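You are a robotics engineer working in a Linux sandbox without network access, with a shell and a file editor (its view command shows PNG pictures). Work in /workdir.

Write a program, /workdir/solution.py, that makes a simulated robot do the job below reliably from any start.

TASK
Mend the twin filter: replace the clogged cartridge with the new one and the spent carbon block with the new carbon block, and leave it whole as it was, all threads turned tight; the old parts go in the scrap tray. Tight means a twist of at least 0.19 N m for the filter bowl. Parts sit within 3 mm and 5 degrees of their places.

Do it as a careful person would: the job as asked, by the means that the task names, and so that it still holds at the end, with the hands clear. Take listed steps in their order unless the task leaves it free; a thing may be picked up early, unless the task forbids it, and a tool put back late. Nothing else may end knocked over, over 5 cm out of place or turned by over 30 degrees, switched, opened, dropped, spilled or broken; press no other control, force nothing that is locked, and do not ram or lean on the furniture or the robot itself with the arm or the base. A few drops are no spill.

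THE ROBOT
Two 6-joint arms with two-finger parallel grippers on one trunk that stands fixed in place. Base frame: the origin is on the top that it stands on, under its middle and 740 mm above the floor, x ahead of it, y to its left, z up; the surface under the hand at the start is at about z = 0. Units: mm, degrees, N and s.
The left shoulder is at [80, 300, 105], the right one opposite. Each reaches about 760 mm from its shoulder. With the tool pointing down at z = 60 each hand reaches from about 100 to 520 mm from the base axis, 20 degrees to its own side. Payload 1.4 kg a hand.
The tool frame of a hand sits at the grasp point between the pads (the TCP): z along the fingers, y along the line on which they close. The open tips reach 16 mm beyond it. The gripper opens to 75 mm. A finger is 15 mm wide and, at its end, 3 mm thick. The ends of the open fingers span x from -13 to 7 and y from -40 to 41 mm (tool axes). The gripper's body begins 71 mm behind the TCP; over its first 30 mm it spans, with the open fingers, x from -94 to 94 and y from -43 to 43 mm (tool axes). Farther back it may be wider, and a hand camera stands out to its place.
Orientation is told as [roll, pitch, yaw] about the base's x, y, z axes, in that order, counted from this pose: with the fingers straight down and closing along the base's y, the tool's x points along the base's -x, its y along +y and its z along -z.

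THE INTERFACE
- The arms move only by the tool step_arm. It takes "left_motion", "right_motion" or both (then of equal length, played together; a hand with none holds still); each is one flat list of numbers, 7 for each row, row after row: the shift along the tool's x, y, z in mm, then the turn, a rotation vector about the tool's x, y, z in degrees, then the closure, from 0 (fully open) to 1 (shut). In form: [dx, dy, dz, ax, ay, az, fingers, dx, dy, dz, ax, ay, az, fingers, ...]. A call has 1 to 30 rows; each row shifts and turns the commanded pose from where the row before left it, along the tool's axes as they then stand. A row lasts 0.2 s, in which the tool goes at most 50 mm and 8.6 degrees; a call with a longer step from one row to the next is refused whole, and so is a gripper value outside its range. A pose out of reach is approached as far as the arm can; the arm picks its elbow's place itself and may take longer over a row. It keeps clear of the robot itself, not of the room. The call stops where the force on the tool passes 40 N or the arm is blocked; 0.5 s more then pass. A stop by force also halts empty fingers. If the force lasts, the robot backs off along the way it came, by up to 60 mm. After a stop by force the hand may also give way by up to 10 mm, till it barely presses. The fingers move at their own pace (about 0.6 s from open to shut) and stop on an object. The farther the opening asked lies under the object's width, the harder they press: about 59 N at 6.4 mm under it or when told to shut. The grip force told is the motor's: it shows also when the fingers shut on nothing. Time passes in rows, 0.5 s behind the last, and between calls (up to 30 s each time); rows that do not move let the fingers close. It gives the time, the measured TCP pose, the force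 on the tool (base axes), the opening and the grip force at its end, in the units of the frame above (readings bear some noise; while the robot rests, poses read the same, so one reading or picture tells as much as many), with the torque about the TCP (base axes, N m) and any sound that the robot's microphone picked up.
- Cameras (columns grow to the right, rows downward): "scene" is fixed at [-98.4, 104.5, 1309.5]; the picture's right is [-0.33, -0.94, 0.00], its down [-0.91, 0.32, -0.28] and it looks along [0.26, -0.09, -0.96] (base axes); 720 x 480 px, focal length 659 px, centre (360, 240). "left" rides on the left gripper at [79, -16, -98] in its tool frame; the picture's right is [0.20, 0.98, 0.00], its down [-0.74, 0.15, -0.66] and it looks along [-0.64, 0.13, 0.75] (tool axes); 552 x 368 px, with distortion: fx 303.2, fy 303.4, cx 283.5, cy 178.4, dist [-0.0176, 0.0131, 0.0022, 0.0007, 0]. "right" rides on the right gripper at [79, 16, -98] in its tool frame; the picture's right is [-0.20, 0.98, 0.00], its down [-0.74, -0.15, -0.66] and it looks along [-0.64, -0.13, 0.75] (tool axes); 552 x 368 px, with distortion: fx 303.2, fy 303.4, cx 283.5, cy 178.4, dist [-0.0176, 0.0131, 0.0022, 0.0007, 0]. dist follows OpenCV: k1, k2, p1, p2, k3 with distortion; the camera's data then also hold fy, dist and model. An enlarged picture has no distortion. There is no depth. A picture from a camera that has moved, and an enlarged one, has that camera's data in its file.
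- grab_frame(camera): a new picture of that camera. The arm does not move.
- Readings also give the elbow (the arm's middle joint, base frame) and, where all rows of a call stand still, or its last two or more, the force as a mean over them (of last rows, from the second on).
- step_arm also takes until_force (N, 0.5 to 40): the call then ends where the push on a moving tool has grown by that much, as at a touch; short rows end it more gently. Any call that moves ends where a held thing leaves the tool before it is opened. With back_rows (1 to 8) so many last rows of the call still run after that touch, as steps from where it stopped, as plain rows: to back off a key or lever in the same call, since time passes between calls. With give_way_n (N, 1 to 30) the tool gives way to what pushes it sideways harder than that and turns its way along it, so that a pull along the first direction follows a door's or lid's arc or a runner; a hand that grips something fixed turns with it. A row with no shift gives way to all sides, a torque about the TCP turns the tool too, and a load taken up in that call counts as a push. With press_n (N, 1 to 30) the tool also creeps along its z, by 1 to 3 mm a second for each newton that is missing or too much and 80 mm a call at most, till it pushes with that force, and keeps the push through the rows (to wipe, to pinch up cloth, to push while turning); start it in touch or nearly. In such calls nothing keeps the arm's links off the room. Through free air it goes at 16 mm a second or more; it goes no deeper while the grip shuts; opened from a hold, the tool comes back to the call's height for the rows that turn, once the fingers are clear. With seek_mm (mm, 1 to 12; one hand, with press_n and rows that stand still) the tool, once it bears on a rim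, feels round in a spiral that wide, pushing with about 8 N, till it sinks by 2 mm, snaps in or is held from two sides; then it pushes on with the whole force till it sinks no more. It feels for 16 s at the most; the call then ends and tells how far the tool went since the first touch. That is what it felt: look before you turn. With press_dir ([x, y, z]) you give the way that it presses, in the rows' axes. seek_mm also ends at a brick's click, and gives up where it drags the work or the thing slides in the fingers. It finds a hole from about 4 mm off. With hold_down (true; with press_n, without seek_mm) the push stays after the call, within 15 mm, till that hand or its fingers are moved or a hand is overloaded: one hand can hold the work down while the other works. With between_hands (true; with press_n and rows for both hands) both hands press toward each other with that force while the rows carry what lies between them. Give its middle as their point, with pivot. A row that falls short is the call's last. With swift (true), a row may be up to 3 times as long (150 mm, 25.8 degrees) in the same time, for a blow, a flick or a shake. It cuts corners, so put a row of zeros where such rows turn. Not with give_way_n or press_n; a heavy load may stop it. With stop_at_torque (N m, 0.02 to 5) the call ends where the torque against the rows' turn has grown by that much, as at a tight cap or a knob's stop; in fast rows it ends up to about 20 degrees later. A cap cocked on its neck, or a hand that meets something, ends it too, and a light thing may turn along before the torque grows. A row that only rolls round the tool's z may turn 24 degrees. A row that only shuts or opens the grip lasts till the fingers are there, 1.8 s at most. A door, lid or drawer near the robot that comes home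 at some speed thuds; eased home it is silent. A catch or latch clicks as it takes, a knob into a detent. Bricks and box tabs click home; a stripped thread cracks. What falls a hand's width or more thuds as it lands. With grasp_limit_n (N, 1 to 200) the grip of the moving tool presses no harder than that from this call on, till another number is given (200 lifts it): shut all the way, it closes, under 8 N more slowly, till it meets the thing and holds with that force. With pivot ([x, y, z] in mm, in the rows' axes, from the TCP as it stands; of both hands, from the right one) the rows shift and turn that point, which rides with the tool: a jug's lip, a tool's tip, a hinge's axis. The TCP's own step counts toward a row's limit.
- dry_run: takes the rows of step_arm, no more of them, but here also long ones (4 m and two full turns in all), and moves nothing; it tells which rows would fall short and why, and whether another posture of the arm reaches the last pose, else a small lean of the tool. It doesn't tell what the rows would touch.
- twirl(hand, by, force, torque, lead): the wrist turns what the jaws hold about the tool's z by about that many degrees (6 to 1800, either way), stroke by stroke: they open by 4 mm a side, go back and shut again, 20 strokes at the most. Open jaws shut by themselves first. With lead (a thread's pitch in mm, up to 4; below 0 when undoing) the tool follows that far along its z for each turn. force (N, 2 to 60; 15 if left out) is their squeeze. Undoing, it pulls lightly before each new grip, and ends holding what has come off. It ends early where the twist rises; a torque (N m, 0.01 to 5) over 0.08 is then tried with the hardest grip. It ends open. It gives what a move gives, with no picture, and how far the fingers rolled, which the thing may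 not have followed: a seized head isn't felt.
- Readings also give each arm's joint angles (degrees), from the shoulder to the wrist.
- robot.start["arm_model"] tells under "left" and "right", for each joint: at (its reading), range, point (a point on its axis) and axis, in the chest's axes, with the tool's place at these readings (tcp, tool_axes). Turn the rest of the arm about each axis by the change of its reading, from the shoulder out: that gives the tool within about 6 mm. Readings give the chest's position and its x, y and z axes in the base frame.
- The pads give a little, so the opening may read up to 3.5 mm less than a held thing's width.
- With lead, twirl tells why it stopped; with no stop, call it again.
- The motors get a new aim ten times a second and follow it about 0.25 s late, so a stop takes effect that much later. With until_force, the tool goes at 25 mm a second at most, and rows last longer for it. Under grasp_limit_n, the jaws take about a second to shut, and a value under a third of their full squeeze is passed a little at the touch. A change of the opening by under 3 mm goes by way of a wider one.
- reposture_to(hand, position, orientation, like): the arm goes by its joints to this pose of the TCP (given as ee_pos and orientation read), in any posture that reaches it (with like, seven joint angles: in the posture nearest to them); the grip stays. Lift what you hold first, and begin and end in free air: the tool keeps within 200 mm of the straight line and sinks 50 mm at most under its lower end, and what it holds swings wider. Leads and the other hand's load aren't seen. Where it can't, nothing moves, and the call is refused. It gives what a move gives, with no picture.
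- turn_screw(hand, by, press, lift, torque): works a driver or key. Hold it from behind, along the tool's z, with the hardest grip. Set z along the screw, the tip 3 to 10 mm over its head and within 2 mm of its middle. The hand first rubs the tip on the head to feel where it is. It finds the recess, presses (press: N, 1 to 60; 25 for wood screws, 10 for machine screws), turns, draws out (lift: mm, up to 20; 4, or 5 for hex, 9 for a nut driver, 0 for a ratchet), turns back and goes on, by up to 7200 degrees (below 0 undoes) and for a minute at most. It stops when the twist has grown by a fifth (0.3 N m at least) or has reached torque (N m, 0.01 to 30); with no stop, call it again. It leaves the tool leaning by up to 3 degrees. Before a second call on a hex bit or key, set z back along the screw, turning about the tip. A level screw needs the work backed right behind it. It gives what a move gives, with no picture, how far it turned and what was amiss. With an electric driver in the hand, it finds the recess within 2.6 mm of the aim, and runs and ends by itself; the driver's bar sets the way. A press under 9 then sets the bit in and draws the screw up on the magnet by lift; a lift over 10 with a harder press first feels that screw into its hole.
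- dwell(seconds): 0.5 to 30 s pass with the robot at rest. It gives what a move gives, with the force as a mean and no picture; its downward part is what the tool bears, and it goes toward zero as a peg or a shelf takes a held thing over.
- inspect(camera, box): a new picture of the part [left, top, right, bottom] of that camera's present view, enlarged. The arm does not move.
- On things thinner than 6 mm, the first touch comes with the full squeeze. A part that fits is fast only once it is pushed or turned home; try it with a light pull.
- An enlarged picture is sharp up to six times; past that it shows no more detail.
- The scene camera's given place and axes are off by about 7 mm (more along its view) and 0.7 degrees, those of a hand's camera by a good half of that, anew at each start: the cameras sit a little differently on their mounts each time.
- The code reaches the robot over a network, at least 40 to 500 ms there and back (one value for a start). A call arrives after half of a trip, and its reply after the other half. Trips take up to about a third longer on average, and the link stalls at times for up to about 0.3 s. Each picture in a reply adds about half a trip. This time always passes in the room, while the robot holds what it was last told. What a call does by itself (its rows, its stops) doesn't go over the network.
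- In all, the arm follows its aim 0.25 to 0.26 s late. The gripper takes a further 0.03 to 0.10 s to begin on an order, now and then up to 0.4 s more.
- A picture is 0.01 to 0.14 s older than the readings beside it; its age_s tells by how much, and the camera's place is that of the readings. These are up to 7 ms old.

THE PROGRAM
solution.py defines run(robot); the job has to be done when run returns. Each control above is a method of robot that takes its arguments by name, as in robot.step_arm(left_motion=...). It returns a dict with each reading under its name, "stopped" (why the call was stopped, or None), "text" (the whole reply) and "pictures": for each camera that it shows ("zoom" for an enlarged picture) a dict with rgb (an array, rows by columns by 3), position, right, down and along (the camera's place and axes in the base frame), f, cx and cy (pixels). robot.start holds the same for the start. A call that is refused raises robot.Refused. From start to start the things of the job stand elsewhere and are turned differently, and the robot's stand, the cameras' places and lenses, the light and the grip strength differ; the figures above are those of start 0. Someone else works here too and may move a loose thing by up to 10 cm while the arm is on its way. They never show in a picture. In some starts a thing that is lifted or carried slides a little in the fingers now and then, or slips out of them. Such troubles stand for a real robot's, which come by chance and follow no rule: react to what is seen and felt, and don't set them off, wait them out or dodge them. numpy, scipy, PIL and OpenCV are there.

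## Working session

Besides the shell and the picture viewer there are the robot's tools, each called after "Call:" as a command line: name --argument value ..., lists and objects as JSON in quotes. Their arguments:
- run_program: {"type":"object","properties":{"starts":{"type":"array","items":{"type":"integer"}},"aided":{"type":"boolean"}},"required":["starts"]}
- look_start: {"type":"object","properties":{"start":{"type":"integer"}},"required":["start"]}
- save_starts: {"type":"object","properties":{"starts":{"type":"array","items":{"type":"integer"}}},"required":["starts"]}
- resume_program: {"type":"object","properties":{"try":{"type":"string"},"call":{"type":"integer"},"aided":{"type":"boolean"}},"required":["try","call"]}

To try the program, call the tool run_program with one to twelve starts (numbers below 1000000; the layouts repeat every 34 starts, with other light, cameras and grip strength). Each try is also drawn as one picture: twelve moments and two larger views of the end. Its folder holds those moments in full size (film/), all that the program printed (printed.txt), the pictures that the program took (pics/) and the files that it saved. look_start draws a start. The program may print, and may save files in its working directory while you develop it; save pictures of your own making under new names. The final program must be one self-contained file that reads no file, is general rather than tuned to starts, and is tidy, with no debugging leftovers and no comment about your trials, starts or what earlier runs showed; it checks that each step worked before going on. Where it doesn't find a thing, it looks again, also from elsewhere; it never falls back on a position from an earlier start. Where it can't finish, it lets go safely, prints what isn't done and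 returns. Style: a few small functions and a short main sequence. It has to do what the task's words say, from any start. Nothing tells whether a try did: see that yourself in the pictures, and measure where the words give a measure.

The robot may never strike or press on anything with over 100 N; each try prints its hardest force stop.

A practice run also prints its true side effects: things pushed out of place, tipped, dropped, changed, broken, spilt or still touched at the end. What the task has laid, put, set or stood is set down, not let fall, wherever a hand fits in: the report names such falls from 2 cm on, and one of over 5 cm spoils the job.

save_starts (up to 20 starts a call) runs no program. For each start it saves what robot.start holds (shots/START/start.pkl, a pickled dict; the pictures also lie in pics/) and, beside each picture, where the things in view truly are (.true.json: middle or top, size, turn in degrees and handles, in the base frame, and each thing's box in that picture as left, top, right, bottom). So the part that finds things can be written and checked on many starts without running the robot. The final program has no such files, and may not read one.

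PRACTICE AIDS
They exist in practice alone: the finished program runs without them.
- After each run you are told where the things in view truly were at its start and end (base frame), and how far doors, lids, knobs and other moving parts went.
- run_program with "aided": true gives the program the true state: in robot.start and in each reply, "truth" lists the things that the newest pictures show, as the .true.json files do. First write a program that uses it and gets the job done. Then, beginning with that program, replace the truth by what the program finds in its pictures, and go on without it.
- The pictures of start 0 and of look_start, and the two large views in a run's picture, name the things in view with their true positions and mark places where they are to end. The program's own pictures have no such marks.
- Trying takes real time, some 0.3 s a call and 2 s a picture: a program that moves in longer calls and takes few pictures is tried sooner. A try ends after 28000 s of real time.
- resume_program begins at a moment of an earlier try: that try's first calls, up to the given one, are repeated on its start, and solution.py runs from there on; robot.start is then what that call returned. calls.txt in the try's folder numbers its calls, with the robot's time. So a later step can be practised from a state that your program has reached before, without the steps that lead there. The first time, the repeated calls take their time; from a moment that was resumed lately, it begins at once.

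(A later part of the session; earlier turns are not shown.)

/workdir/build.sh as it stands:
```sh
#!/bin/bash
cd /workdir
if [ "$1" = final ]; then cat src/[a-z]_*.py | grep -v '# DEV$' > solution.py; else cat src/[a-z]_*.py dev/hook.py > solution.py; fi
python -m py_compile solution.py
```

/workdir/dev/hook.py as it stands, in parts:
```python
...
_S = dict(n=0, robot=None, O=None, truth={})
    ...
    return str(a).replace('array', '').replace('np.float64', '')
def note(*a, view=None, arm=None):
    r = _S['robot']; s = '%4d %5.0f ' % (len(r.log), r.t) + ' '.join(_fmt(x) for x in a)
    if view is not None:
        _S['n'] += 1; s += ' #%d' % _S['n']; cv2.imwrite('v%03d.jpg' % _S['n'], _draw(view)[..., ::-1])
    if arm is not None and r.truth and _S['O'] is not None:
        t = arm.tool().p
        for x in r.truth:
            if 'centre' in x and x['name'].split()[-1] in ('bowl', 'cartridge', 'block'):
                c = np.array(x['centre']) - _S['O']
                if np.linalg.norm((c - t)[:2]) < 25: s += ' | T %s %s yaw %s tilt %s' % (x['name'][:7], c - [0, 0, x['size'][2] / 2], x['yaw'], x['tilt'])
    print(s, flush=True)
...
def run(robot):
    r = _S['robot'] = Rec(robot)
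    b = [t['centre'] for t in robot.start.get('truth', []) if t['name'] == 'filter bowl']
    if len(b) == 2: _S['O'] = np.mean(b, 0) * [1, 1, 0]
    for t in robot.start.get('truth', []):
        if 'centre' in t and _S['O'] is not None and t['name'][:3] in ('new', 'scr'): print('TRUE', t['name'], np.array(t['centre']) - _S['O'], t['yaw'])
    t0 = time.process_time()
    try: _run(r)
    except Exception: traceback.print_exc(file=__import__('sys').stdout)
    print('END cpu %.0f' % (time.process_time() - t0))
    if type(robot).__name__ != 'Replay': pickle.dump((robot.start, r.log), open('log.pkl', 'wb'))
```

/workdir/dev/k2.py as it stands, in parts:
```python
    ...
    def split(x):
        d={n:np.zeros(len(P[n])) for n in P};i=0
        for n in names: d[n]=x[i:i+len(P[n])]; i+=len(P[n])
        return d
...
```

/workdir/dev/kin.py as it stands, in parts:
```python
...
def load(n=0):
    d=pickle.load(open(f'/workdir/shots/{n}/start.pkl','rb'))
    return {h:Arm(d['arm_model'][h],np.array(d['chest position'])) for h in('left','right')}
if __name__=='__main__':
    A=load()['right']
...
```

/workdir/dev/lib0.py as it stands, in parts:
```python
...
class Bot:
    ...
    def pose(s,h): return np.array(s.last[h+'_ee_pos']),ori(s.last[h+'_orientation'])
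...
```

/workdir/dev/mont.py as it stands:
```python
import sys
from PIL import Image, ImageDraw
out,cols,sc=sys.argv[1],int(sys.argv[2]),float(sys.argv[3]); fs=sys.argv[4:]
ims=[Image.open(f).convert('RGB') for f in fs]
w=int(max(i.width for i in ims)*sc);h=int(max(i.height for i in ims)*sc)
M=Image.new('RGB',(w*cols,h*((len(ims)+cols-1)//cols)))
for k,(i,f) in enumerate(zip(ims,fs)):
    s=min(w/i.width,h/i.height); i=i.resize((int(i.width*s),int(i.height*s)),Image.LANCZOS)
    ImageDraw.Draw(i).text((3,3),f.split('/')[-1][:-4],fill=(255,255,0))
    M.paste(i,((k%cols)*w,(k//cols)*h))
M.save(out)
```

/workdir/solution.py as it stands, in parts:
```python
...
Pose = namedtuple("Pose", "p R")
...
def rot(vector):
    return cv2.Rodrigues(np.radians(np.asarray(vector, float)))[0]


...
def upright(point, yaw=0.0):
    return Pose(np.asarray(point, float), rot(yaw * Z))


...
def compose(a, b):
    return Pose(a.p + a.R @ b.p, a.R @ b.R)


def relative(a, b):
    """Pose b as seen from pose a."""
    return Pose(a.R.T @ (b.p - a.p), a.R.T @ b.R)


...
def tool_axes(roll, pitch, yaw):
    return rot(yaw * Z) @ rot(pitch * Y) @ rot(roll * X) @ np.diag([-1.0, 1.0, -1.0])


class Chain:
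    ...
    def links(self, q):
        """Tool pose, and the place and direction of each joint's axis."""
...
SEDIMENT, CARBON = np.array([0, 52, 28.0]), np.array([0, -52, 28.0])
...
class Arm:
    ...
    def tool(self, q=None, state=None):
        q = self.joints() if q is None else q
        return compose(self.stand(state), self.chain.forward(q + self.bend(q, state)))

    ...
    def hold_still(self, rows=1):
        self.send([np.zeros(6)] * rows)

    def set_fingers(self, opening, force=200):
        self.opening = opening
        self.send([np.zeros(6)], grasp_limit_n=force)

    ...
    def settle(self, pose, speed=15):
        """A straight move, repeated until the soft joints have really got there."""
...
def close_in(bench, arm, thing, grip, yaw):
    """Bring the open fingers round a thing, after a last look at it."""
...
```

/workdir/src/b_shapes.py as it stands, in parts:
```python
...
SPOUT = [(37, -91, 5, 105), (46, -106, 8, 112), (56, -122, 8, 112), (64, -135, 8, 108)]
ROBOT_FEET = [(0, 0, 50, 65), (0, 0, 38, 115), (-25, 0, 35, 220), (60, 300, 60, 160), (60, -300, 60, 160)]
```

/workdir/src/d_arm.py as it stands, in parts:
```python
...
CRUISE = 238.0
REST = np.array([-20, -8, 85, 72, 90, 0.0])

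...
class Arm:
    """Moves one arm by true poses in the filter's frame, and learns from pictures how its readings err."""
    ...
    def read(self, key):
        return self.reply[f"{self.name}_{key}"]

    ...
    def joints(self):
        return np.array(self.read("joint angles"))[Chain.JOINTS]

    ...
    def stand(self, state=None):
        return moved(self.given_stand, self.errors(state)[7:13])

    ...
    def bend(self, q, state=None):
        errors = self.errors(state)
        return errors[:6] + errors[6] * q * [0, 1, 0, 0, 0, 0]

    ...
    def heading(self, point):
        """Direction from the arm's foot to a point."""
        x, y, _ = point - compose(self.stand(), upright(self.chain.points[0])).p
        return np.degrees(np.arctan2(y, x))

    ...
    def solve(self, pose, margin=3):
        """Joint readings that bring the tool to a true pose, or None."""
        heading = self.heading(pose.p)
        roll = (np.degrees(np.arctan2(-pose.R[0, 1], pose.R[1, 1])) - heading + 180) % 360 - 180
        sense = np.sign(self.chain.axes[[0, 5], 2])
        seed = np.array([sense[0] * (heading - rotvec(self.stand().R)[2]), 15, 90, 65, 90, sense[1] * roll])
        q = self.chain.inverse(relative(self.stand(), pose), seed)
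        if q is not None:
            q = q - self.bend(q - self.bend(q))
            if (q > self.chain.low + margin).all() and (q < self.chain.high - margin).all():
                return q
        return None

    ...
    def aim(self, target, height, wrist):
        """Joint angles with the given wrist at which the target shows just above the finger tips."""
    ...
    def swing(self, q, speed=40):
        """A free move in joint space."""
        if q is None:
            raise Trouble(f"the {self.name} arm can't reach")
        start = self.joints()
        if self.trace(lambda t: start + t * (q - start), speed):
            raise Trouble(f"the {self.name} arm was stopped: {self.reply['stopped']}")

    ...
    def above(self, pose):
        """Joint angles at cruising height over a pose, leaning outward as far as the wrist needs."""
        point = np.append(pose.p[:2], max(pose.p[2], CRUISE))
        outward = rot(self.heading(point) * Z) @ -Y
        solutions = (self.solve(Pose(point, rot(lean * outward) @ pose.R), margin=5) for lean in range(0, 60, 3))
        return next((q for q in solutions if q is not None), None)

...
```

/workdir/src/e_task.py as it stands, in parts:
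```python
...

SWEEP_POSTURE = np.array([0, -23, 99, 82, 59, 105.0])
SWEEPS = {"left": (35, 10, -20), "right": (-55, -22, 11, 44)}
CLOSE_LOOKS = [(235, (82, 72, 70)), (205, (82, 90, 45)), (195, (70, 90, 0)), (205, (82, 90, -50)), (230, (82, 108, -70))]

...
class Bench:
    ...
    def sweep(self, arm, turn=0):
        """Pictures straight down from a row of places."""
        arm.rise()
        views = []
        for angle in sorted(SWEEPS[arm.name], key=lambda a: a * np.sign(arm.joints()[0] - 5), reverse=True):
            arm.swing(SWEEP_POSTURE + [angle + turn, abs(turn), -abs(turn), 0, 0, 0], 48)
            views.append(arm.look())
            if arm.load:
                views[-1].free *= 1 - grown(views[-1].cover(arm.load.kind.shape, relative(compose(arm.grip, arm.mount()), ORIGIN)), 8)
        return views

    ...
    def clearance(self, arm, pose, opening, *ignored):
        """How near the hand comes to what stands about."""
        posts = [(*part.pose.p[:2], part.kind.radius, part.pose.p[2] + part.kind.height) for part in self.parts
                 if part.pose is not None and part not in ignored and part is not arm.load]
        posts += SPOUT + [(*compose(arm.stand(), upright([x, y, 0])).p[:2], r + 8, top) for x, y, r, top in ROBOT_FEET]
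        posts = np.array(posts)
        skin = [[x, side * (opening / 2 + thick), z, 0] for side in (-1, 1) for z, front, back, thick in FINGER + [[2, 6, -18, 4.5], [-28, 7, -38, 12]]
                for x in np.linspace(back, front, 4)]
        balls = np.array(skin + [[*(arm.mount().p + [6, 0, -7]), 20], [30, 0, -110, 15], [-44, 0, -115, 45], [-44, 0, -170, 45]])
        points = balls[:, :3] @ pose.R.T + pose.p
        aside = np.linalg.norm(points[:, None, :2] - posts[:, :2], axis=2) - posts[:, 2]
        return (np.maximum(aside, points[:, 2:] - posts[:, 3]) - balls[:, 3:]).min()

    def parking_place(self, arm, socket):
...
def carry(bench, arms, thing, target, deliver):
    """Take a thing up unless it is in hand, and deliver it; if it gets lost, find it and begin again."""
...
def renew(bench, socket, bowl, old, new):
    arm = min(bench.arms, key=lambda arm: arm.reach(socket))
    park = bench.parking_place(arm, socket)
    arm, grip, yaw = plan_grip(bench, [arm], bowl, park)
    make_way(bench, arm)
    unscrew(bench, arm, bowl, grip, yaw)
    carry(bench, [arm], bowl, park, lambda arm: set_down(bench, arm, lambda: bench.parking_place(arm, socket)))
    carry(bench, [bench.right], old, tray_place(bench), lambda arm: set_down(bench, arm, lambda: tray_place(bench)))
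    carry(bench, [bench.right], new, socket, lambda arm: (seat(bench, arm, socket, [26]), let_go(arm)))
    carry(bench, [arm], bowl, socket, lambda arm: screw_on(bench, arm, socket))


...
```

```bash
cd /workdir && python - <<'E'
import re
def sub(f,a,b):
    s=open(f).read(); assert s.count(a)==1,(f,a,s.count(a)); open(f,'w').write(s.replace(a,b))
sub('src/b_shapes.py','ROBOT_FEET =','WALL_Y = -515\nROBOT_FEET =')
sub('src/d_arm.py','REST = np.array([-20,','REST = np.array([-7,')
sub('src/d_arm.py','''            q = q - self.bend(q - self.bend(q))
            if (q > self.chain.low + margin).all() and (q < self.chain.high - margin).all():
''','''            elbow = compose(self.stand(), upright(self.chain.links(q)[1][2])).p
            q = q - self.bend(q - self.bend(q))
            if np.minimum(q - self.chain.low, self.chain.high - q).min() > margin and elbow[1] > WALL_Y + 48 + 2 * margin:
''')
sub('src/d_arm.py','''        outward = rot(self.heading(point) * Z) @ -Y
        solutions = (self.solve(Pose(point, rot(lean * outward) @ pose.R), margin=5) for lean in range(0, 60, 3))
''','''        outward = rot(self.heading(point) * Z) @ X
        solutions = (self.solve(Pose(point + shift * outward, rot(lean * np.cross(outward, Z)) @ pose.R), margin=5)
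                     for shift in range(0, 100, 20) for lean in range(0, 60, 3))
''')
sub('src/e_task.py','''SWEEP_POSTURE = np.array([0, -23, 99, 82, 59, 105.0])
SWEEPS = {"left": (35, 10, -20), "right": (-55, -22, 11, 44)}
''','''SWEEPS = {"left": [(-12, 59), (12, 59), (35, 59)], "right": [(5, 90), (-5, 59), (20, 59), (44, 59)]}
''')
sub('src/e_task.py','''        for angle in sorted(SWEEPS[arm.name], key=lambda a: a * np.sign(arm.joints()[0] - 5), reverse=True):
            arm.swing(SWEEP_POSTURE + [angle + turn, abs(turn), -abs(turn), 0, 0, 0], 48)
''','''        for heading, wrist in SWEEPS[arm.name]:
            arm.swing(np.array([heading + turn, abs(turn) - 23, 99 - abs(turn), 82, wrist, 105.0]), 48)
''')
sub('src/e_task.py','''        return (np.maximum(aside, points[:, 2:] - posts[:, 3]) - balls[:, 3:]).min()
''','''        gaps = np.column_stack([np.maximum(aside, points[:, 2:] - posts[:, 3]), points[:, 1] - WALL_Y - 8])
        return (gaps - balls[:, 3:]).min()
''')
sub('src/e_task.py','carry(bench, [bench.right], new,','carry(bench, bench.arms, new,')
E
./build.sh; cat > dev/elb.py <<'E'
import pickle,sys
exec(open('solution.py').read().split('import pickle, time')[0])
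class R: start=pickle.load(open('shots/0/start.pkl','rb'))
arm=Arm(R,'right')
for x in (260,360):
  for y in (-30,70):
    arm.given_stand=upright([-x,-y,0])
    o=[]
    for h,w in CLOSE_LOOKS:
        q=arm.aim(40*Z,h,w); o.append((q[:3].round().tolist(),int(arm.chain.links(q)[1][2,1]-y-WALL_Y)))
    print(x,y,o)
E
python dev/elb.py
```

```text
260 -30 [([39.0, -6.0, 90.0], 240), ([57.0, -3.0, 89.0], 249), ([66.0, -45.0, 131.0], 92), ([53.0, -7.0, 93.0], 234), ([70.0, -12.0, 97.0], 211)]
260 70 [([50.0, 12.0, 72.0], 201), ([64.0, 13.0, 71.0], 217), ([63.0, -5.0, 94.0], 141), ([61.0, 10.0, 75.0], 203), ([75.0, 8.0, 77.0], 198)]
360 -30 [([30.0, 9.0, 75.0], 274), ([45.0, 10.0, 75.0], 292), ([44.0, -10.0, 98.0], 226), ([41.0, 7.0, 78.0], 280), ([55.0, 4.0, 81.0], 278)]
360 70 [([41.0, 21.0, 60.0], 219), ([54.0, 22.0, 60.0], 240), ([53.0, 7.0, 82.0], 184), ([50.0, 19.0, 63.0], 227), ([62.0, 17.0, 65.0], 232)]
```

Call:
run_program --starts '[0]' --aided true

```text
start 0: the program ran to its end; ended at 165 s after 85 calls; force stops 0; side effects: none; picture: runs/013_start0/film.png
truly, at the start (base frame, mm): new cartridge middle [203.0, -111.0, 46.0], turned 134.0 degrees; new carbon block middle [190.0, -32.0, 46.0], turned -96.0 degrees; filter bowl middle [310.0, 122.0, 80.0], turned -90.0 degrees; filter bowl middle [310.0, 18.0, 80.0], turned -90.0 degrees; clogged cartridge middle [310.0, 122.0, 74.0], turned -90.0 degrees; spent carbon block middle [310.0, 18.0, 74.0], turned -90.0 degrees; scrap top [288.0, -263.0, 4.0], turned -86.0 degrees; scrap tray middle [288.0, -263.0, 15.0], turned -86.0 degrees; cross screwdriver middle [435.0, 490.0, 15.0], turned -90.0 degrees; twin filter leaflet middle [565.0, -76.0, 133.0], turned -108.0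 degrees; bare marble slab middle [300.0, 550.0, 16.0], turned -90.0 degrees; finished plate stand middle [620.0, 610.0, 64.0], turned -90.0 degrees
truly, at the end (base frame, mm): new cartridge middle [203.0, -111.0, 46.0], turned 134.0 degrees; new carbon block middle [190.0, -32.0, 46.0], turned -96.0 degrees; filter bowl middle [310.0, 122.0, 86.0], turned -59.0 degrees; filter bowl middle [310.0, 18.0, 80.0], turned -90.0 degrees; clogged cartridge middle [310.0, 122.0, 74.0], turned -90.0 degrees; spent carbon block middle [310.0, 18.0, 74.0], turned -90.0 degrees; scrap top [288.0, -263.0, 4.0], turned -86.0 degrees; scrap tray middle [288.0, -263.0, 15.0], turned -86.0 degrees; twin filter leaflet middle [565.0, -76.0, 133.0], turned -108.0 degrees; cross screwdriver middle [435.0, 490.0, 15.0], turned -90.0 degrees
ed -199.58 [-2.1, 0.6, -0.9] [-0.01, -0.01, 0.04] | T filter  [ 0. 52. 32.] yaw -53.0 tilt 0 | T clogged [ 0. 52. 28.] yaw -90.0 tilt 0
  73   129 squeeze 55.30 59.00 [-1.8, 0.2, -0.4]
  74   135 revolved 199.48 [-3.4, 3.1, -3.7] [-0.33, -0.62, -0.06] | T filter  [ 0. 52. 34.] yaw 146.0 tilt 0 | T clogged [ 0. 52. 28.] yaw -90.0 tilt 0
  76   142 revolved -199.87 [0.0, -0.6, -0.2] [-0.02, 0.02, 0.04] | T filter  [ 0. 52. 34.] yaw 146.0 tilt 0 | T clogged [ 0. 52. 28.] yaw -90.0 tilt 0
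  77   143 squeeze 54.70 58.90 [-1.6, 1.0, 0.5]
  78   149 revolved 199.16 [0.0, 1.1, 0.2] [0.06, 0.04, -0.02] | T filter  [ 0. 51. 35.] yaw -15.0 tilt 0 | T clogged [ 0. 52. 28.] yaw -90.0 tilt 0
  80   156 revolved -199.23 [0.3, 0.3, 1.1] [0.0, 0.05, 0.04] | T filter  [ 0. 52. 35.] yaw -53.0 tilt 0 | T clogged [ 0. 52. 28.] yaw -90.0 tilt 0
  81   158 squeeze 54.90 59.00 [-0.2, 0.3, -0.1]
  82   161 revolved 98.38 [4.5, -3.1, 0.8] [0.29, 0.41, 0.03]
  83   162 left stopped stopped in row 1 (left hand): the held thing left the tool; the commanded pose is now the measured one [0.4, -0.1, 0.6] [-0.01, -0.02, -0.01]
  83   162 pull 2.01 [0.4, -0.1, 0.6]
Traceback (most recent call last):
  File "solution.py", line 1091, in run
    try: _run(r)
         ~~~~^^^
  File "solution.py", line 1044, in run
    renew(bench, *job)
    ~~~~~^^^^^^^^^^^^^
  File "solution.py", line 1027, in renew
    unscrew(bench, arm, bowl, grip, yaw)
    ~~~~~~~^^^^^^^^^^^^^^^^^^^^^^^^^^^^^
  File "solution.py", line 971, in unscrew
    revolve(arm, point, grip, low)
    ~~~~~~~^^^^^^^^^^^^^^^^^^^^^^^
  File "solution.py", line 959, in revolve
    stop = arm.trace(lambda t: arm.solve(compose(upright(point + t * rise * Z, start + t * (yaw - start)), grip), margin=-2), **options)
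  File "solution.py", line 540, in trace
    return self.send(rows, **options)
           ~~~~~~~~~^^^^^^^^^^^^^^^^^
  File "solution.py", line 514, in send
    self.reply = self.robot.step_arm(**{self.name + "_motion": motion}, **options)
                 ~~~~~~~~~~~~~~~~~~~^^^^^^^^^^^^^^^^^^^^^^^^^^^^^^^^^^^^^^^^^^^^^^
  File "solution.py", line 1078, in f
    r = getattr(s.r, name)(**k); s.log.append((name, k, r)); s.t = r.get('time_s', s.t); s.truth = r.get('truth')
Refused: row 1 steps farther than a row can; nothing moved
END cpu 11
```

```bash
cd /workdir && cut -c1-200 runs/013_start0/printed.txt | sed -n '20,90p'; python - <<'E'
import pickle
s,log=pickle.load(open('runs/013_start0/log.pkl','rb'))
for i,(n,k,r) in enumerate(log):
    if i>=79: print(i+1,n,{a:(len(b)//7 if 'motion' in a else b) for a,b in k.items()},r['text'][:900],'\n')
E
```

```text
  27    37 left learn 7 0.55 85.77 [-0.7  0.3  0.1 -0.  -0.1 -0.1] #16
  27    37 left errors [-0.2 -0.2  0.3  4.   0.8  1.8  0.  28.3  4.  -2.1  0.5  0.  -0.4  1.6  1.9 -0.5  0.   0.3 -0.6]
  41    56 right learn 4 0.19 41.84 [ 1.4  3.1  1.7 -0.3 -0.   0.2] #17
  41    56 right learn 4 0.49 109.60 [ 1.6  3.1  1.8 -0.1  0.1 -0.1] #18
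  41    56 right learn 4 0.51 113.59 [ 0.1  0.1  0.   0.  -0.  -0. ] #19
  41    56 right learn 4 0.46 102.78 [ 0.2  0.  -0.  -0.2  0.1 -0.2] #20
  41    56 filter [(0.17, ([ 612., -480.])), (0.16, ([ 500., -132.])), (0.21, ([332.,  72.])), (0.19, ([304.,  84.]))]
  41    56 right learn 7 0.47 57.21 [-18.    3.7   5.7   2.2  -0.6  15.9] #21
  44    64 right learn 7 0.50 148.27 [-13.    9.1   5.8   0.7  -0.5   0.3] #22
  44    64 right learn 4 0.43 96.51 [-0.3 -0.   0.3 -0.1 -0.2  0.1] #23
  47    67 right learn 7 0.59 176.71 [-0.2 -0.4  0.8  0.2 -0.2 -0.1] #24
  47    67 right learn 4 0.23 52.07 [ 0.1 -0.2 -0.4  0.  -0.   0. ] #25
  50    71 right learn 7 0.60 172.41 [1.6 1.5 0.9 0.7 0.2 0.2] #26
  50    71 right learn 4 0.39 86.73 [-0.1  0.1 -0.2  0.  -0.   0. ] #27
  53    75 right learn 7 0.52 141.92 [-1.7 -0.5  0.4  0.2  0.6 -0.1] #28
  53    75 right learn 4 0.60 134.45 [-0.1  0.1 -0.2  0.1  0.1 -0. ] #29
  56    79 right learn 7 0.55 149.17 [-2.4  0.3  0.1  0.1  0.4 -0. ] #30
  56    79 right learn 4 0.53 116.54 [ 0.1 -0.  -0.2  0.   0.  -0.1] #31
  56    79 right learn 7 0.00 0.00 [0. 0. 0. 0. 0. 0.] #32
  56    79 right learn 7 0.78 34.11 [ 1.1  2.5  1.8  0.2  0.1 -0. ] #33
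  56    79 right learn 7 0.48 102.42 [-1.1 -0.9 -3.1  0.  -0.1 -0.1] #34
  56    79 right errors [ -1.1   1.6  -0.2   1.4   1.8  -1.3   0.   13.1 100.1   6.7   0.2  -0.8 -16.1  -2.    3.    0.1   0.1  -0.3   0. ]
  57    84 spot scrap tray 0.80 [ -19.  -334.2    0. ]
  57    84 fit scrap tray 0.52 18.76 [ 0.1 -6.2  0.3] #35
  57    84 fit scrap tray 1.00 95.00 [-2.1  0.4  3.5] #36
  57    84 fit scrap tray 0.99 99.30 [-0.  -2.3  2.5] #37
  57    84 spot new cartridge 0.91 [-104.3 -176.9    0. ]
  57    84 fit new cartridge 0.60 40.48 [-3.1 -3.5  0.6] #38
  57    84 fit new cartridge 0.61 47.04 [-1.5 -3.3  1.9] #39
  57    84 fit new cartridge 0.69 59.71 [-2.6 -3.3  1.8] #40
  57    84 spot new carbon block 0.74 [-119.   -97.4    0. ]
  57    84 fit new carbon block 0.85 48.27 [-2.9 -3.6 -0.1] #41
  57    84 fit new carbon block 0.65 39.17 [-1.  -5.4  0.1] #42
  57    84 fit new carbon block 0.90 47.29 [-2.2 -2.5 -0.5] #43
  57    84 parking [-123.    26.8   -1.2] 75.00 232.72
  57    84 plan sediment bowl left 14.50 14 0.00
  57    84 strokes [-100.  100.]
  61    90 fit sediment bowl 0.59 78.74 [ 0.1 -1.6 -0.9] #44
  64    98 revolved -99.67 [-2.3, -0.2, -1.0] [0.02, -0.05, 0.03] | T filter  [ 0. 52. 29.] yaw -90.0 tilt 0 | T clogged [ 0. 52. 28.] yaw -90.0 tilt 0
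  65   100 squeeze 55.50 58.70 [0.8, 0.2, 0.3]
  66   106 revolved 199.33 [-4.0, 2.8, -2.1] [-0.29, -0.72, -0.07] | T filter  [ 0. 52. 30.] yaw 109.0 tilt 0 | T clogged [ 0. 52. 28.] yaw -90.0 tilt 0
  68   112 revolved -199.43 [-2.1, 0.8, -0.7] [-0.05, -0.01, 0.05] | T filter  [ 0. 52. 30.] yaw 108.0 tilt 0 | T clogged [ 0. 52. 28.] yaw -90.0 tilt 0
  69   114 squeeze 55.50 59.20 [-0.4, 1.7, -0.4]
  70   120 revolved 198.98 [-4.2, 4.6, -3.5] [-0.29, -0.71, 0.01] | T filter  [ 0. 52. 32.] yaw -53.0 tilt 0 | T clogged [ 0. 52. 28.] yaw -90.0 tilt 0
  72   127 revolved -199.58 [-2.1, 0.6, -0.9] [-0.01, -0.01, 0.04] | T filter  [ 0. 52. 32.] yaw -53.0 tilt 0 | T clogged [ 0. 52. 28.] yaw -90.0 tilt 0
  73   129 squeeze 55.30 59.00 [-1.8, 0.2, -0.4]
  74   135 revolved 199.48 [-3.4, 3.1, -3.7] [-0.33, -0.62, -0.06] | T filter  [ 0. 52. 34.] yaw 146.0 tilt 0 | T clogged [ 0. 52. 28.] yaw -90.0 tilt 0
  76   142 revolved -199.87 [0.0, -0.6, -0.2] [-0.02, 0.02, 0.04] | T filter  [ 0. 52. 34.] yaw 146.0 tilt 0 | T clogged [ 0. 52. 28.] yaw -90.0 tilt 0
  77   143 squeeze 54.70 58.90 [-1.6, 1.0, 0.5]
  78   149 revolved 199.16 [0.0, 1.1, 0.2] [0.06, 0.04, -0.02] | T filter  [ 0. 51. 35.] yaw -15.0 tilt 0 | T clogged [ 0. 52. 28.] yaw -90.0 tilt 0
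  80   156 revolved -199.23 [0.3, 0.3, 1.1] [0.0, 0.05, 0.04] | T filter  [ 0. 52. 35.] yaw -53.0 tilt 0 | T clogged [ 0. 52. 28.] yaw -90.0 tilt 0
  81   158 squeeze 54.90 59.00 [-0.2, 0.3, -0.1]
  82   161 revolved 98.38 [4.5, -3.1, 0.8] [0.29, 0.41, 0.03]
  83   162 left stopped stopped in row 1 (left hand): the held thing left the tool; the commanded pose is now the measured one [0.4, -0.1, 0.6] [-0.01, -0.02, -0.01]
  83   162 pull 2.01 [0.4, -0.1, 0.6]
Traceback (most recent call last):
  File "solution.py", line 1091, in run
    try: _run(r)
         ~~~~^^^
  File "solution.py", line 1044, in run
    renew(bench, *job)
    ~~~~~^^^^^^^^^^^^^
  File "solution.py", line 1027, in renew
    unscrew(bench, arm, bowl, grip, yaw)
    ~~~~~~~^^^^^^^^^^^^^^^^^^^^^^^^^^^^^
  File "solution.py", line 971, in unscrew
    revolve(arm, point, grip, low)
    ~~~~~~~^^^^^^^^^^^^^^^^^^^^^^^
  File "solution.py", line 959, in revolve
    stop = arm.trace(lambda t: arm.solve(compose(upright(point + t * rise * Z, start + t * (yaw - start)), grip), margin=-2), **options)
  File "solution.py", line 540, in trace
80 step_arm {'left_motion': 24} time_s: 156.2
left_ee_pos: [311.6, 104.6, 111.1]
left_orientation: [6.2, -14.3, -140.3]
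left_force: [0.3, 0.3, 1.1]
left_ft_torque: [0.0, 0.05, 0.04]
left_finger_gap: 67.8
left_grasp_force: 0.4
left_joint angles: [37.4, 5.3, 0.0, 101.1, 70.4, 74.7, -101.6]
left_elbow: [95.0, 273.0, 368.3]
right_ee_pos: [355.2, -337.4, 252.2]
right_orientation: [0.0, -31.1, -6.6]
right_force: [0.8, -0.3, -1.3]
right_ft_torque: [-0.02, -0.04, 0.0]
right_finger_gap: 75.0
right_grasp_force: 0.0
right_joint angles: [-7.4, -7.3, 0.0, 84.3, 72.0, 89.5, -0.7]
right_elbow: [45.9, -298.1, 367.2]
left joints allow a turn about the tool's z of: [10.0, -230.0]
chest position: [-0.0, 0.0, 105.1]
chest axes: [[1.0, 0.0, 0.0], [0.0, 1.0, 0.0], [0.0, 0.0, 1.0]] 

81 step_arm {'left_motion': 1, 'grasp_limit_n': 200} time_s: 157.9
left_ee_pos: [307.8, 108.6, 109.8]
left_orientation: [4.9, -14.2, -139.8]
left_force: [-0.2, 0.3, -0.1]
left_mean force: [-0.17, 0.23, 0.26]
left_ft_torque: [0.29, 0.3, 0.01]
left_finger_gap: 54.9
left_grasp_force: 59.0
left_joint angles: [37.5, 5.3, 0.0, 101.3, 71.4, 75.1, -101.4]
left_elbow: [95.0, 273.0, 368.3]
right_ee_pos: [355.2, -337.5, 252.2]
right_orientation: [0.0, -31.1, -6.6]
right_force: [0.6, -0.4, 0.6]
right_mean force: [0.37, 0.0, 0.26]
right_ft_torque: [-0.01, 0.01, 0.0]
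right_finger_gap: 75.0
right_grasp_force: 0.1
right_joint angles: [-7.4, -7.3, 0.0, 84.3, 72.0, 89.5, -0.7]
right_elbow: [45.9, -298.1, 367.2]
left joints allow a turn about the tool's z of: [10.0, -230.0]
chest position: [-0.0, 0.0, 105.1]
chest axes: [[1.0, 0.0, 0.0], [0.0, 1.0, 0.0], [0.0, 0.0, 1.0]] 

82 step_arm {'left_motion': 12} time_s: 161.3
left_ee_pos: [339.1, 84.9, 123.1]
left_orientation: [-0.4, -27.6, -40.3]
left_force: [4.5, -3.1, 0.8]
left_ft_torque: [0.29, 0.41, 0.03]
left_finger_gap: 11.6
left_grasp_force: 8.9
left_joint angles: [37.1, 1.8, 0.0, 104.8, 45.8, 88.1, -2.8]
left_elbow: [83.1, 283.1, 369.1]
right_ee_pos: [355.2, -337.4, 252.2]
right_orientation: [0.1, -31.1, -6.5]
right_force: [0.4, -0.7, 0.0]
right_ft_torque: [0.03, 0.01, 0.03]
right_finger_gap: 75.0
right_grasp_force: 0.0
right_joint angles: [-7.4, -7.3, 0.0, 84.3, 72.0, 89.5, -0.7]
right_elbow: [45.9, -298.1, 367.2]
left joints allow a turn about the tool's z of: [120.0, -120.0]
chest position: [-0.0, 0.0, 105.1]
chest axes: [[1.0, 0.0, 0.0], [0.0, 1.0, 0.0], [0.0, 0.0, 1.0]] 

83 step_arm {'left_motion': 4, 'until_force': 10} time_s: 162.4
left_ee_pos: [347.2, 80.8, 125.8]
left_orientation: [0.3, -29.6, -40.2]
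left_force: [0.4, -0.1, 0.6]
left_ft_torque: [-0.01, -0.02, -0.01]
left_finger_gap: 0.0
left_grasp_force: 44.9
left_joint angles: [37.1, 1.9, 0.0, 104.7, 43.8, 88.8, -2.7]
left_elbow: [83.1, 283.1, 369.1]
right_ee_pos: [355.2, -337.5, 252.1]
right_orientation: [0.0, -31.0, -6.5]
right_force: [-0.1, -0.6, -0.6]
right_ft_torque: [-0.01, 0.01, 0.0]
right_finger_gap: 75.0
right_grasp_force: 0.1
right_joint angles: [-7.4, -7.3, 0.0, 84.3, 72.0, 89.6, -0.7]
right_elbow: [45.9, -298.1, 367.2]
left joints allow a turn about the tool's z of: [120.0, -120.0]
chest position: [-0.0, 0.0, 105.1]
chest axes: [[1.0, 0.0, 0.0], [0.0, 1.0, 0.0], [0.0, 0.0, 1.0]]
stopped in row 1 (left hand): the held thing left the tool; the commanded pose is now the measured one 

84 step_arm {'left_motion': 1, 'grasp_limit_n': 200} time_s: 163.8
left_ee_pos: [342.3, 84.8, 123.7]
left_orientation: [0.1, -28.2, -40.2]
left_force: [-0.9, -0.3, -0.4]
left_mean force: [-0.13, 0.06, -0.34]
left_ft_torque: [-0.02, -0.04, -0.03]
left_finger_gap: 67.8
left_grasp_force: 0.1
left_joint angles: [37.1, 1.8, 0.0, 104.8, 45.2, 88.7, -2.7]
left_elbow: [83.1, 283.1, 369.1]
right_ee_pos: [355.2, -337.5, 252.2]
right_orientation: [0.0, -31.0, -6.5]
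right_force: [-0.1, 0.5, -0.2]
right_mean force: [0.31, -0.01, -0.33]
right_ft_torque: [0.04, -0.02, 0.0]
right_finger_gap: 75.0
right_grasp_force: 0.2
right_joint angles: [-7.4, -7.3, 0.0, 84.3, 72.0, 89.6, -0.7]
right_elbow: [45.9, -298.1, 367.2]
left joints allow a turn about the tool's z of: [120.0, -120.0]
chest position: [-0.0, 0.0, 105.1]
chest axes: [[1.0, 0.0, 0.0], [0.0, 1.0, 0.0], [0.0, 0.0, 1.0]] 
```

View /workdir/runs/013_start0/film.png

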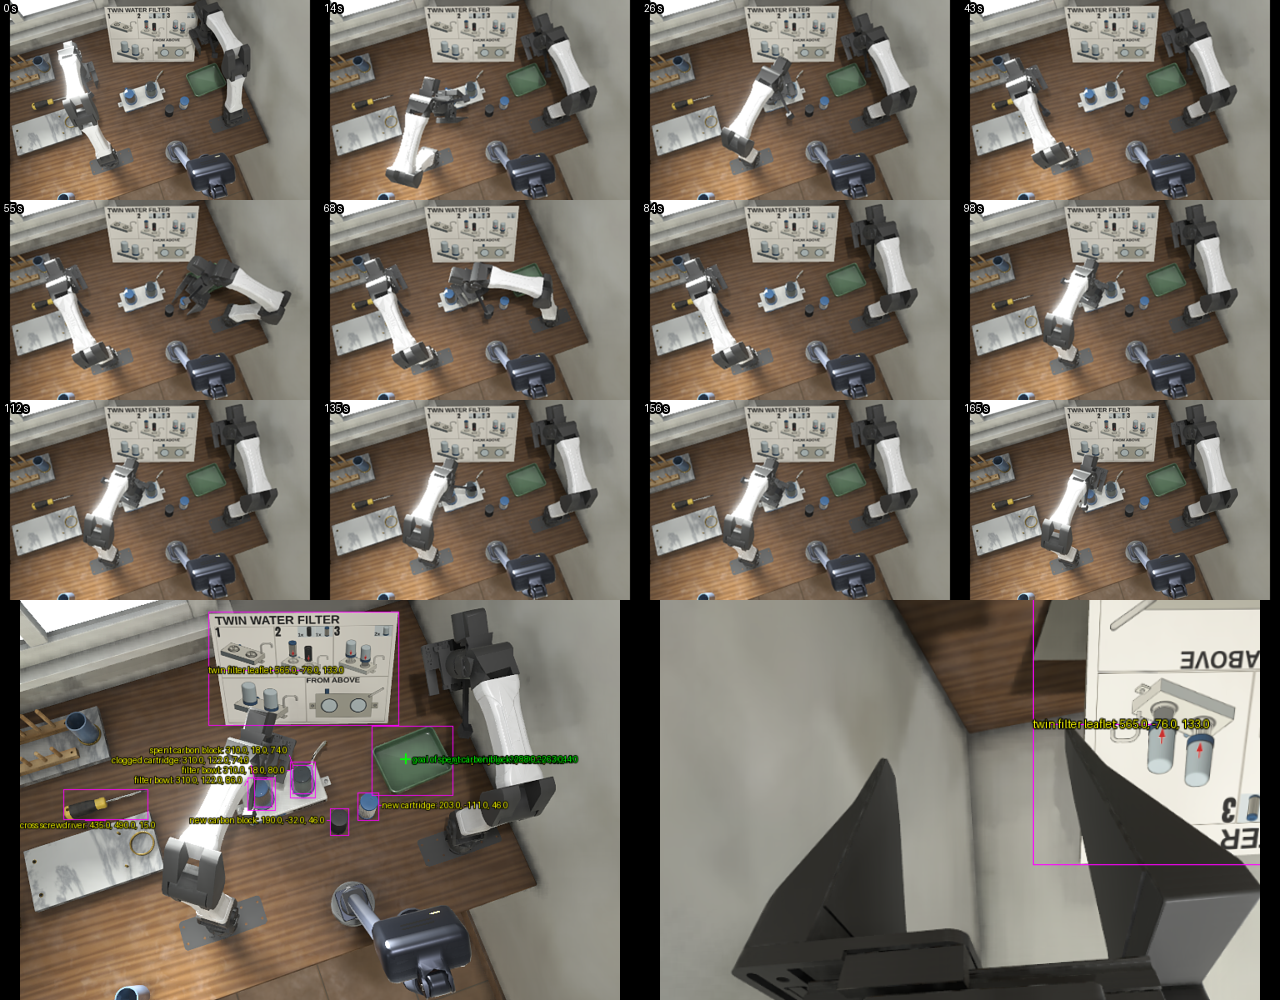

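```bash
cd /workdir && cat > dev/replay.py <<'E'
"""replay.py RUN_DIR [own]: replays a logged try with that try's own solution.py (or the present one)."""
import pickle,sys,os,io,contextlib
class Done(BaseException): pass
class Replay:
    class Refused(Exception): pass
    def __init__(s,start,log,hook=None): s.start=start; s.log=log; s.i=0; s.hook=hook
    def __getattr__(s,name):
        def f(**k):
            if s.i>=len(s.log): raise Done
            n,kk,r=s.log[s.i]
            if n!=name: print('DIVERGED at',s.i+1,n,name); raise Done
            s.i+=1
            if s.hook: s.hook(s.i,n,kk,r)
            return r
        return f
def replay(d,src=None,hook=None,quiet=True,patch=None):
    start,log=pickle.load(open(d+'/log.pkl','rb'))
    G={'__name__':'sol'}; exec(compile(open(src or d+'/solution.py').read(),'sol','exec'),G)
    init=G['Bench'].__init__
    def i2(self,robot): G['BENCH']=self; init(self,robot)
    G['Bench'].__init__=i2
    if patch: patch(G)
    os.makedirs('/tmp/rp',exist_ok=True); cwd=os.getcwd(); os.chdir('/tmp/rp')
    out=sys.stdout
    def h(*a):
        with contextlib.redirect_stdout(out): hook(G,*a)
    try:
        with contextlib.redirect_stdout(io.StringIO() if quiet else out): G['run'](Replay(start,log,h if hook else None))
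    except Done: pass
    os.chdir(cwd); return G,start,log
if __name__=='__main__': replay(sys.argv[1],'/workdir/solution.py' if len(sys.argv)>2 else None,quiet=False)
E
cat > dev/r1.py <<'E'
import sys; sys.path.insert(0,'dev')
from replay import *
import numpy as np
def hook(G,i,n,k,r):
    if i<59 or n!='step_arm': return
    a=G['BENCH'].left; q=np.array(r['left_joint angles'])[G['Chain'].JOINTS]; t=a.tool(q)
    grip=G['grip_on'](G['BENCH'].bowls[0],14)
    c=G['relative'](t,G['upright']([0,52,t.p[2]])).p
    ax=t.R.T@[0,0,1]
    print(i,len(k['left_motion'])//7,'tool',t.p,'axis in tool',c[:2],'lean',np.degrees(np.arcsin(ax[:2])),'q',q,r['left_finger_gap'],r['left_force'],r['left_ft_torque'])
replay('runs/013_start0',hook=hook)
E
python dev/r1.py; python dev/mont.py m0.png 3 0.8 runs/013_start0/v0{05,09,13,21,22,36,40,43,44}.jpg
```

```text
59 3 tool [-21.9  69.4 159.6] axis in tool [-27.1  -0.5] lean [-13.8   0.1] q [36.8 -4.1 99.6 66.3 88.8 -2.2] 68.0 [1.7, -1.1, 1.4] [0.02, 0.03, -0.01]
60 1 tool [-22.4  69.8 158.2] axis in tool [-27.8  -0.5] lean [-13.5   0.1] q [36.8 -4.  99.8 66.3 88.8 -2.2] 68.0 [0.3, -0.2, 0.9] [-0.01, -0.01, 0.0]
62 5 tool [ -2.1  52.5 104.1] axis in tool [-1.9  0.9] lean [-14.5   0.1] q [ 37.2   0.6 107.7  52.8  88.8  -2.2] 68.0 [0.2, -0.3, 0.7] [0.01, 0.04, 0.0]
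63 1 tool [ -2.   51.4 101.8] axis in tool [-1.1  1.7] lean [-14.3   0. ] q [ 37.3   1.  107.8  52.5  88.8  -1.8] 68.0 [-0.7, 0.4, 0.6] [0.0, 0.06, -0.01]
64 12 tool [  1.2  51.2 101.2] axis in tool [-0.3 -1.4] lean [-14.2  -0.2] q [  37.3    5.9  102.2   70.1   74.8 -101.9] 68.0 [-2.3, -0.2, -1.0] [0.02, -0.05, 0.03]
65 1 tool [  0.1  52.8 101.3] axis in tool [-0.6  0.5] lean [-14.1  -0.5] q [  37.3    5.8  102.3   70.4   75.  -101.8] 55.5 [0.8, 0.2, 0.3] [0.04, 0.13, -0.01]
66 24 tool [ -1.8  50.8 102.3] axis in tool [-1.9 -1.1] lean [-14.    0.3] q [ 36.9   5.5 102.4  70.3 102.6  97.7] 55.5 [-4.0, 2.8, -2.1] [-0.29, -0.72, -0.07]
67 1 tool [ -1.5  50.5 102.3] axis in tool [-2.  -0.6] lean [-14.    0.2] q [ 36.9   5.5 102.4  70.2 102.6  97.7] 68.4 [-1.1, 0.7, -0.4] [0.03, 0.0, 0.0]
68 24 tool [  2.5  48.5 104.8] axis in tool [ 0.5 -4.2] lean [-14.2   0.5] q [  37.5    5.8  101.5   70.2   74.7 -101.7] 68.4 [-2.1, 0.8, -0.7] [-0.05, -0.01, 0.05]
69 1 tool [ -0.6  52.2 104.3] axis in tool [0.3 0.6] lean [-14.4  -0.8] q [  37.3    6.   101.4   71.4   74.7 -101.7] 55.5 [-0.4, 1.7, -0.4] [-0.07, -0.09, 0.05]
70 24 tool [ -0.9  51.7 105.4] axis in tool [-0.6 -0.6] lean [-14.8   0.1] q [ 37.1   5.4 101.8  70.9 103.4  97.7] 55.5 [-4.2, 4.6, -3.5] [-0.29, -0.71, 0.01]
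71 1 tool [  2.3  46.5 107.1] axis in tool [-3.7  4.6] lean [-14.2  -1. ] q [ 37.3   5.5 101.3  70.2 103.   98.2] 68.4 [-0.8, 0.9, -0.5] [0.04, 0.02, 0.01]
72 25 tool [  2.9  49.4 104.3] axis in tool [-0.4 -3.9] lean [-14.2   0.3] q [  37.3    5.9  101.5   70.3   74.7 -102. ] 68.4 [-2.1, 0.6, -0.9] [-0.01, -0.01, 0.04]
73 1 tool [ -0.1  53.  103.9] axis in tool [-0.6  0.8] lean [-14.4  -0.7] q [  37.1    5.9  101.6   71.3   74.7 -102.2] 55.3 [-1.8, 0.2, -0.4] [0.05, 0.01, 0.0]
74 24 tool [ -1.2  51.1 105.8] axis in tool [-1.3 -0.6] lean [-14.4   0.2] q [ 37.    5.4 101.7  71.  103.   97.8] 55.3 [-3.4, 3.1, -3.7] [-0.33, -0.62, -0.06]
75 1 tool [  1.6  48.7 105.4] axis in tool [-2.1  3. ] lean [-14.4  -0.8] q [ 37.1   5.4 101.8  70.1 103.1  98.2] 68.0 [-0.2, 0.2, -0.6] [0.01, 0.02, 0.01]
76 24 tool [  3.2  48.6 109.4] axis in tool [-0.1 -4.7] lean [-14.4   1. ] q [  37.2    5.4  100.9   70.8   74.4 -102.2] 68.2 [0.0, -0.6, -0.2] [-0.02, 0.02, 0.04]
77 1 tool [ -1.   52.7 108. ] axis in tool [0.2 1.1] lean [-14.5  -0.4] q [  37.2    5.5  101.1   71.9   74.6 -102. ] 54.7 [-1.6, 1.0, 0.5] [-0.13, -0.27, -0.03]
78 24 tool [ -1.1  50.6 109.2] axis in tool [-1.7 -0.3] lean [-14.9   0.4] q [ 37.3   5.7 100.6  72.1 103.4  97.9] 54.7 [0.0, 1.1, 0.2] [0.06, 0.04, -0.02]
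79 1 tool [ -0.4  47.7 109.6] axis in tool [-3.9  1.6] lean [-14.    0.2] q [ 37.2   5.9 100.3  71.9 102.6  98. ] 67.6 [-0.7, 0.1, 0.5] [0.03, 0.02, -0.02]
80 24 tool [  3.5  48.4 109. ] axis in tool [-0.1 -5. ] lean [-14.1   1.1] q [  37.4    5.3  101.1   70.4   74.7 -101.6] 67.8 [0.3, 0.3, 1.1] [0.0, 0.05, 0.04]
81 1 tool [ -0.3  52.2 108.1] axis in tool [0.1 0.4] lean [-13.9  -0.2] q [  37.5    5.3  101.3   71.4   75.1 -101.4] 54.9 [-0.2, 0.3, -0.1] [0.29, 0.3, 0.01]
82 12 tool [ 31.2  25.7 116.9] axis in tool [37.5  1.1] lean [-23.2  -0.2] q [ 37.1   1.8 104.8  45.8  88.1  -2.8] 11.6 [4.5, -3.1, 0.8] [0.29, 0.41, 0.03]
83 4 tool [ 39.3  21.9 118.9] axis in tool [44.8 -0.7] lean [-25.2   0.4] q [ 37.1   1.9 104.7  43.8  88.8  -2.7] 0.0 [0.4, -0.1, 0.6] [-0.01, -0.02, -0.01]
84 1 tool [ 34.2  25.5 117.5] axis in tool [39.6 -0.4] lean [-23.8   0.3] q [ 37.1   1.8 104.8  45.2  88.7  -2.7] 67.8 [-0.9, -0.3, -0.4] [-0.02, -0.04, -0.03]
```

View /workdir/m0.png

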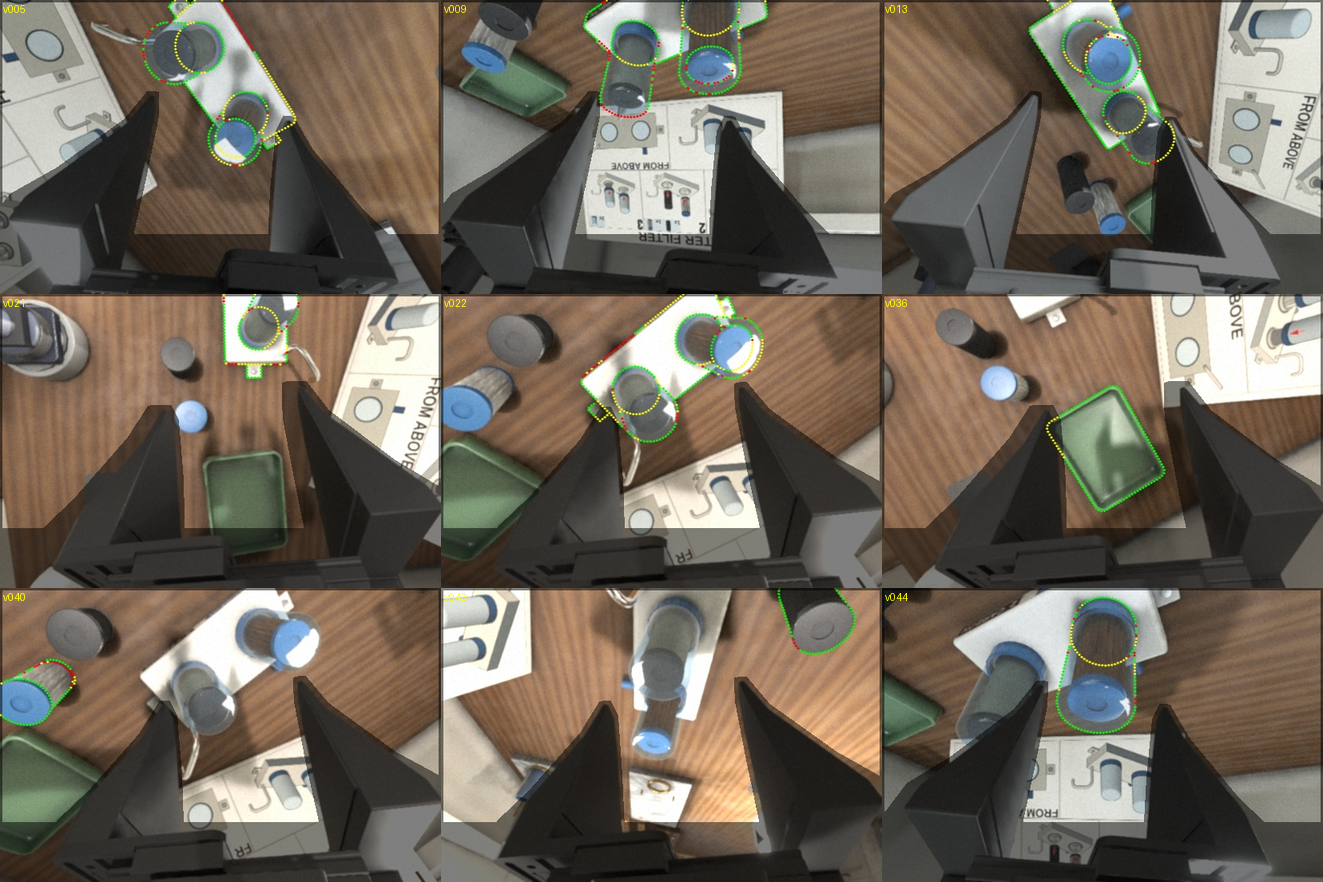

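```bash
cd /workdir && cat > dev/resume_head.py <<'E'


class Resumed:
    def __init__(s, robot, d, n):
        s.r = robot; s.start, s.log = pickle.load(open('/workdir/runs/%s/log.pkl' % d, 'rb')); s.n = n; s.i = 0; s.Refused = robot.Refused
    def __getattr__(s, name):
        def f(**k):
            s.i += 1
            if s.i <= s.n:
                assert s.log[s.i - 1][0] == name, ('diverged', s.i)
                _S['mute'] = s.i < s.n
                return s.log[s.i - 1][2]
            return getattr(s.r, name)(**k)
        return f
E
python - <<'E'
s=open('/workdir/dev/hook.py').read()
s=s.replace("def note(*a, view=None, arm=None):\n","def note(*a, view=None, arm=None):\n    if _S.get('mute'): return\n")
open('/workdir/dev/hook.py','w').write(s)
E
./build.sh; cat dev/resume_head.py >> solution.py; cat >> solution.py <<'E'
def unscrew(bench, arm, bowl, grip, lift_yaw):
    close_in(bench, arm, bowl, grip, lift_yaw)
    for x in (-3,-6,-9,-12,-15,-19,0,2,4,6,8):
        axes = tool_axes(0, -14, 0)
        g = Pose(75.5*Z - x*axes[:, 0], axes)
        arm.settle(compose(upright(SEDIMENT, lift_yaw), g))
        c=lambda: relative(arm.tool(), upright([0,52,arm.tool().p[2]])).p[:2]
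        a=c(); arm.set_fingers(0); arm.hold_still(3)
        note(x, a, c(), arm.read('finger_gap'), arm.read('force'), arm.read('ft_torque'))
        arm.set_fingers(75)
    raise SystemExit
_r2=run
def run(robot):
    try: _r2(Resumed(robot,'013_start0',63))
    except SystemExit: pass
E
```

```text
(no output)
```

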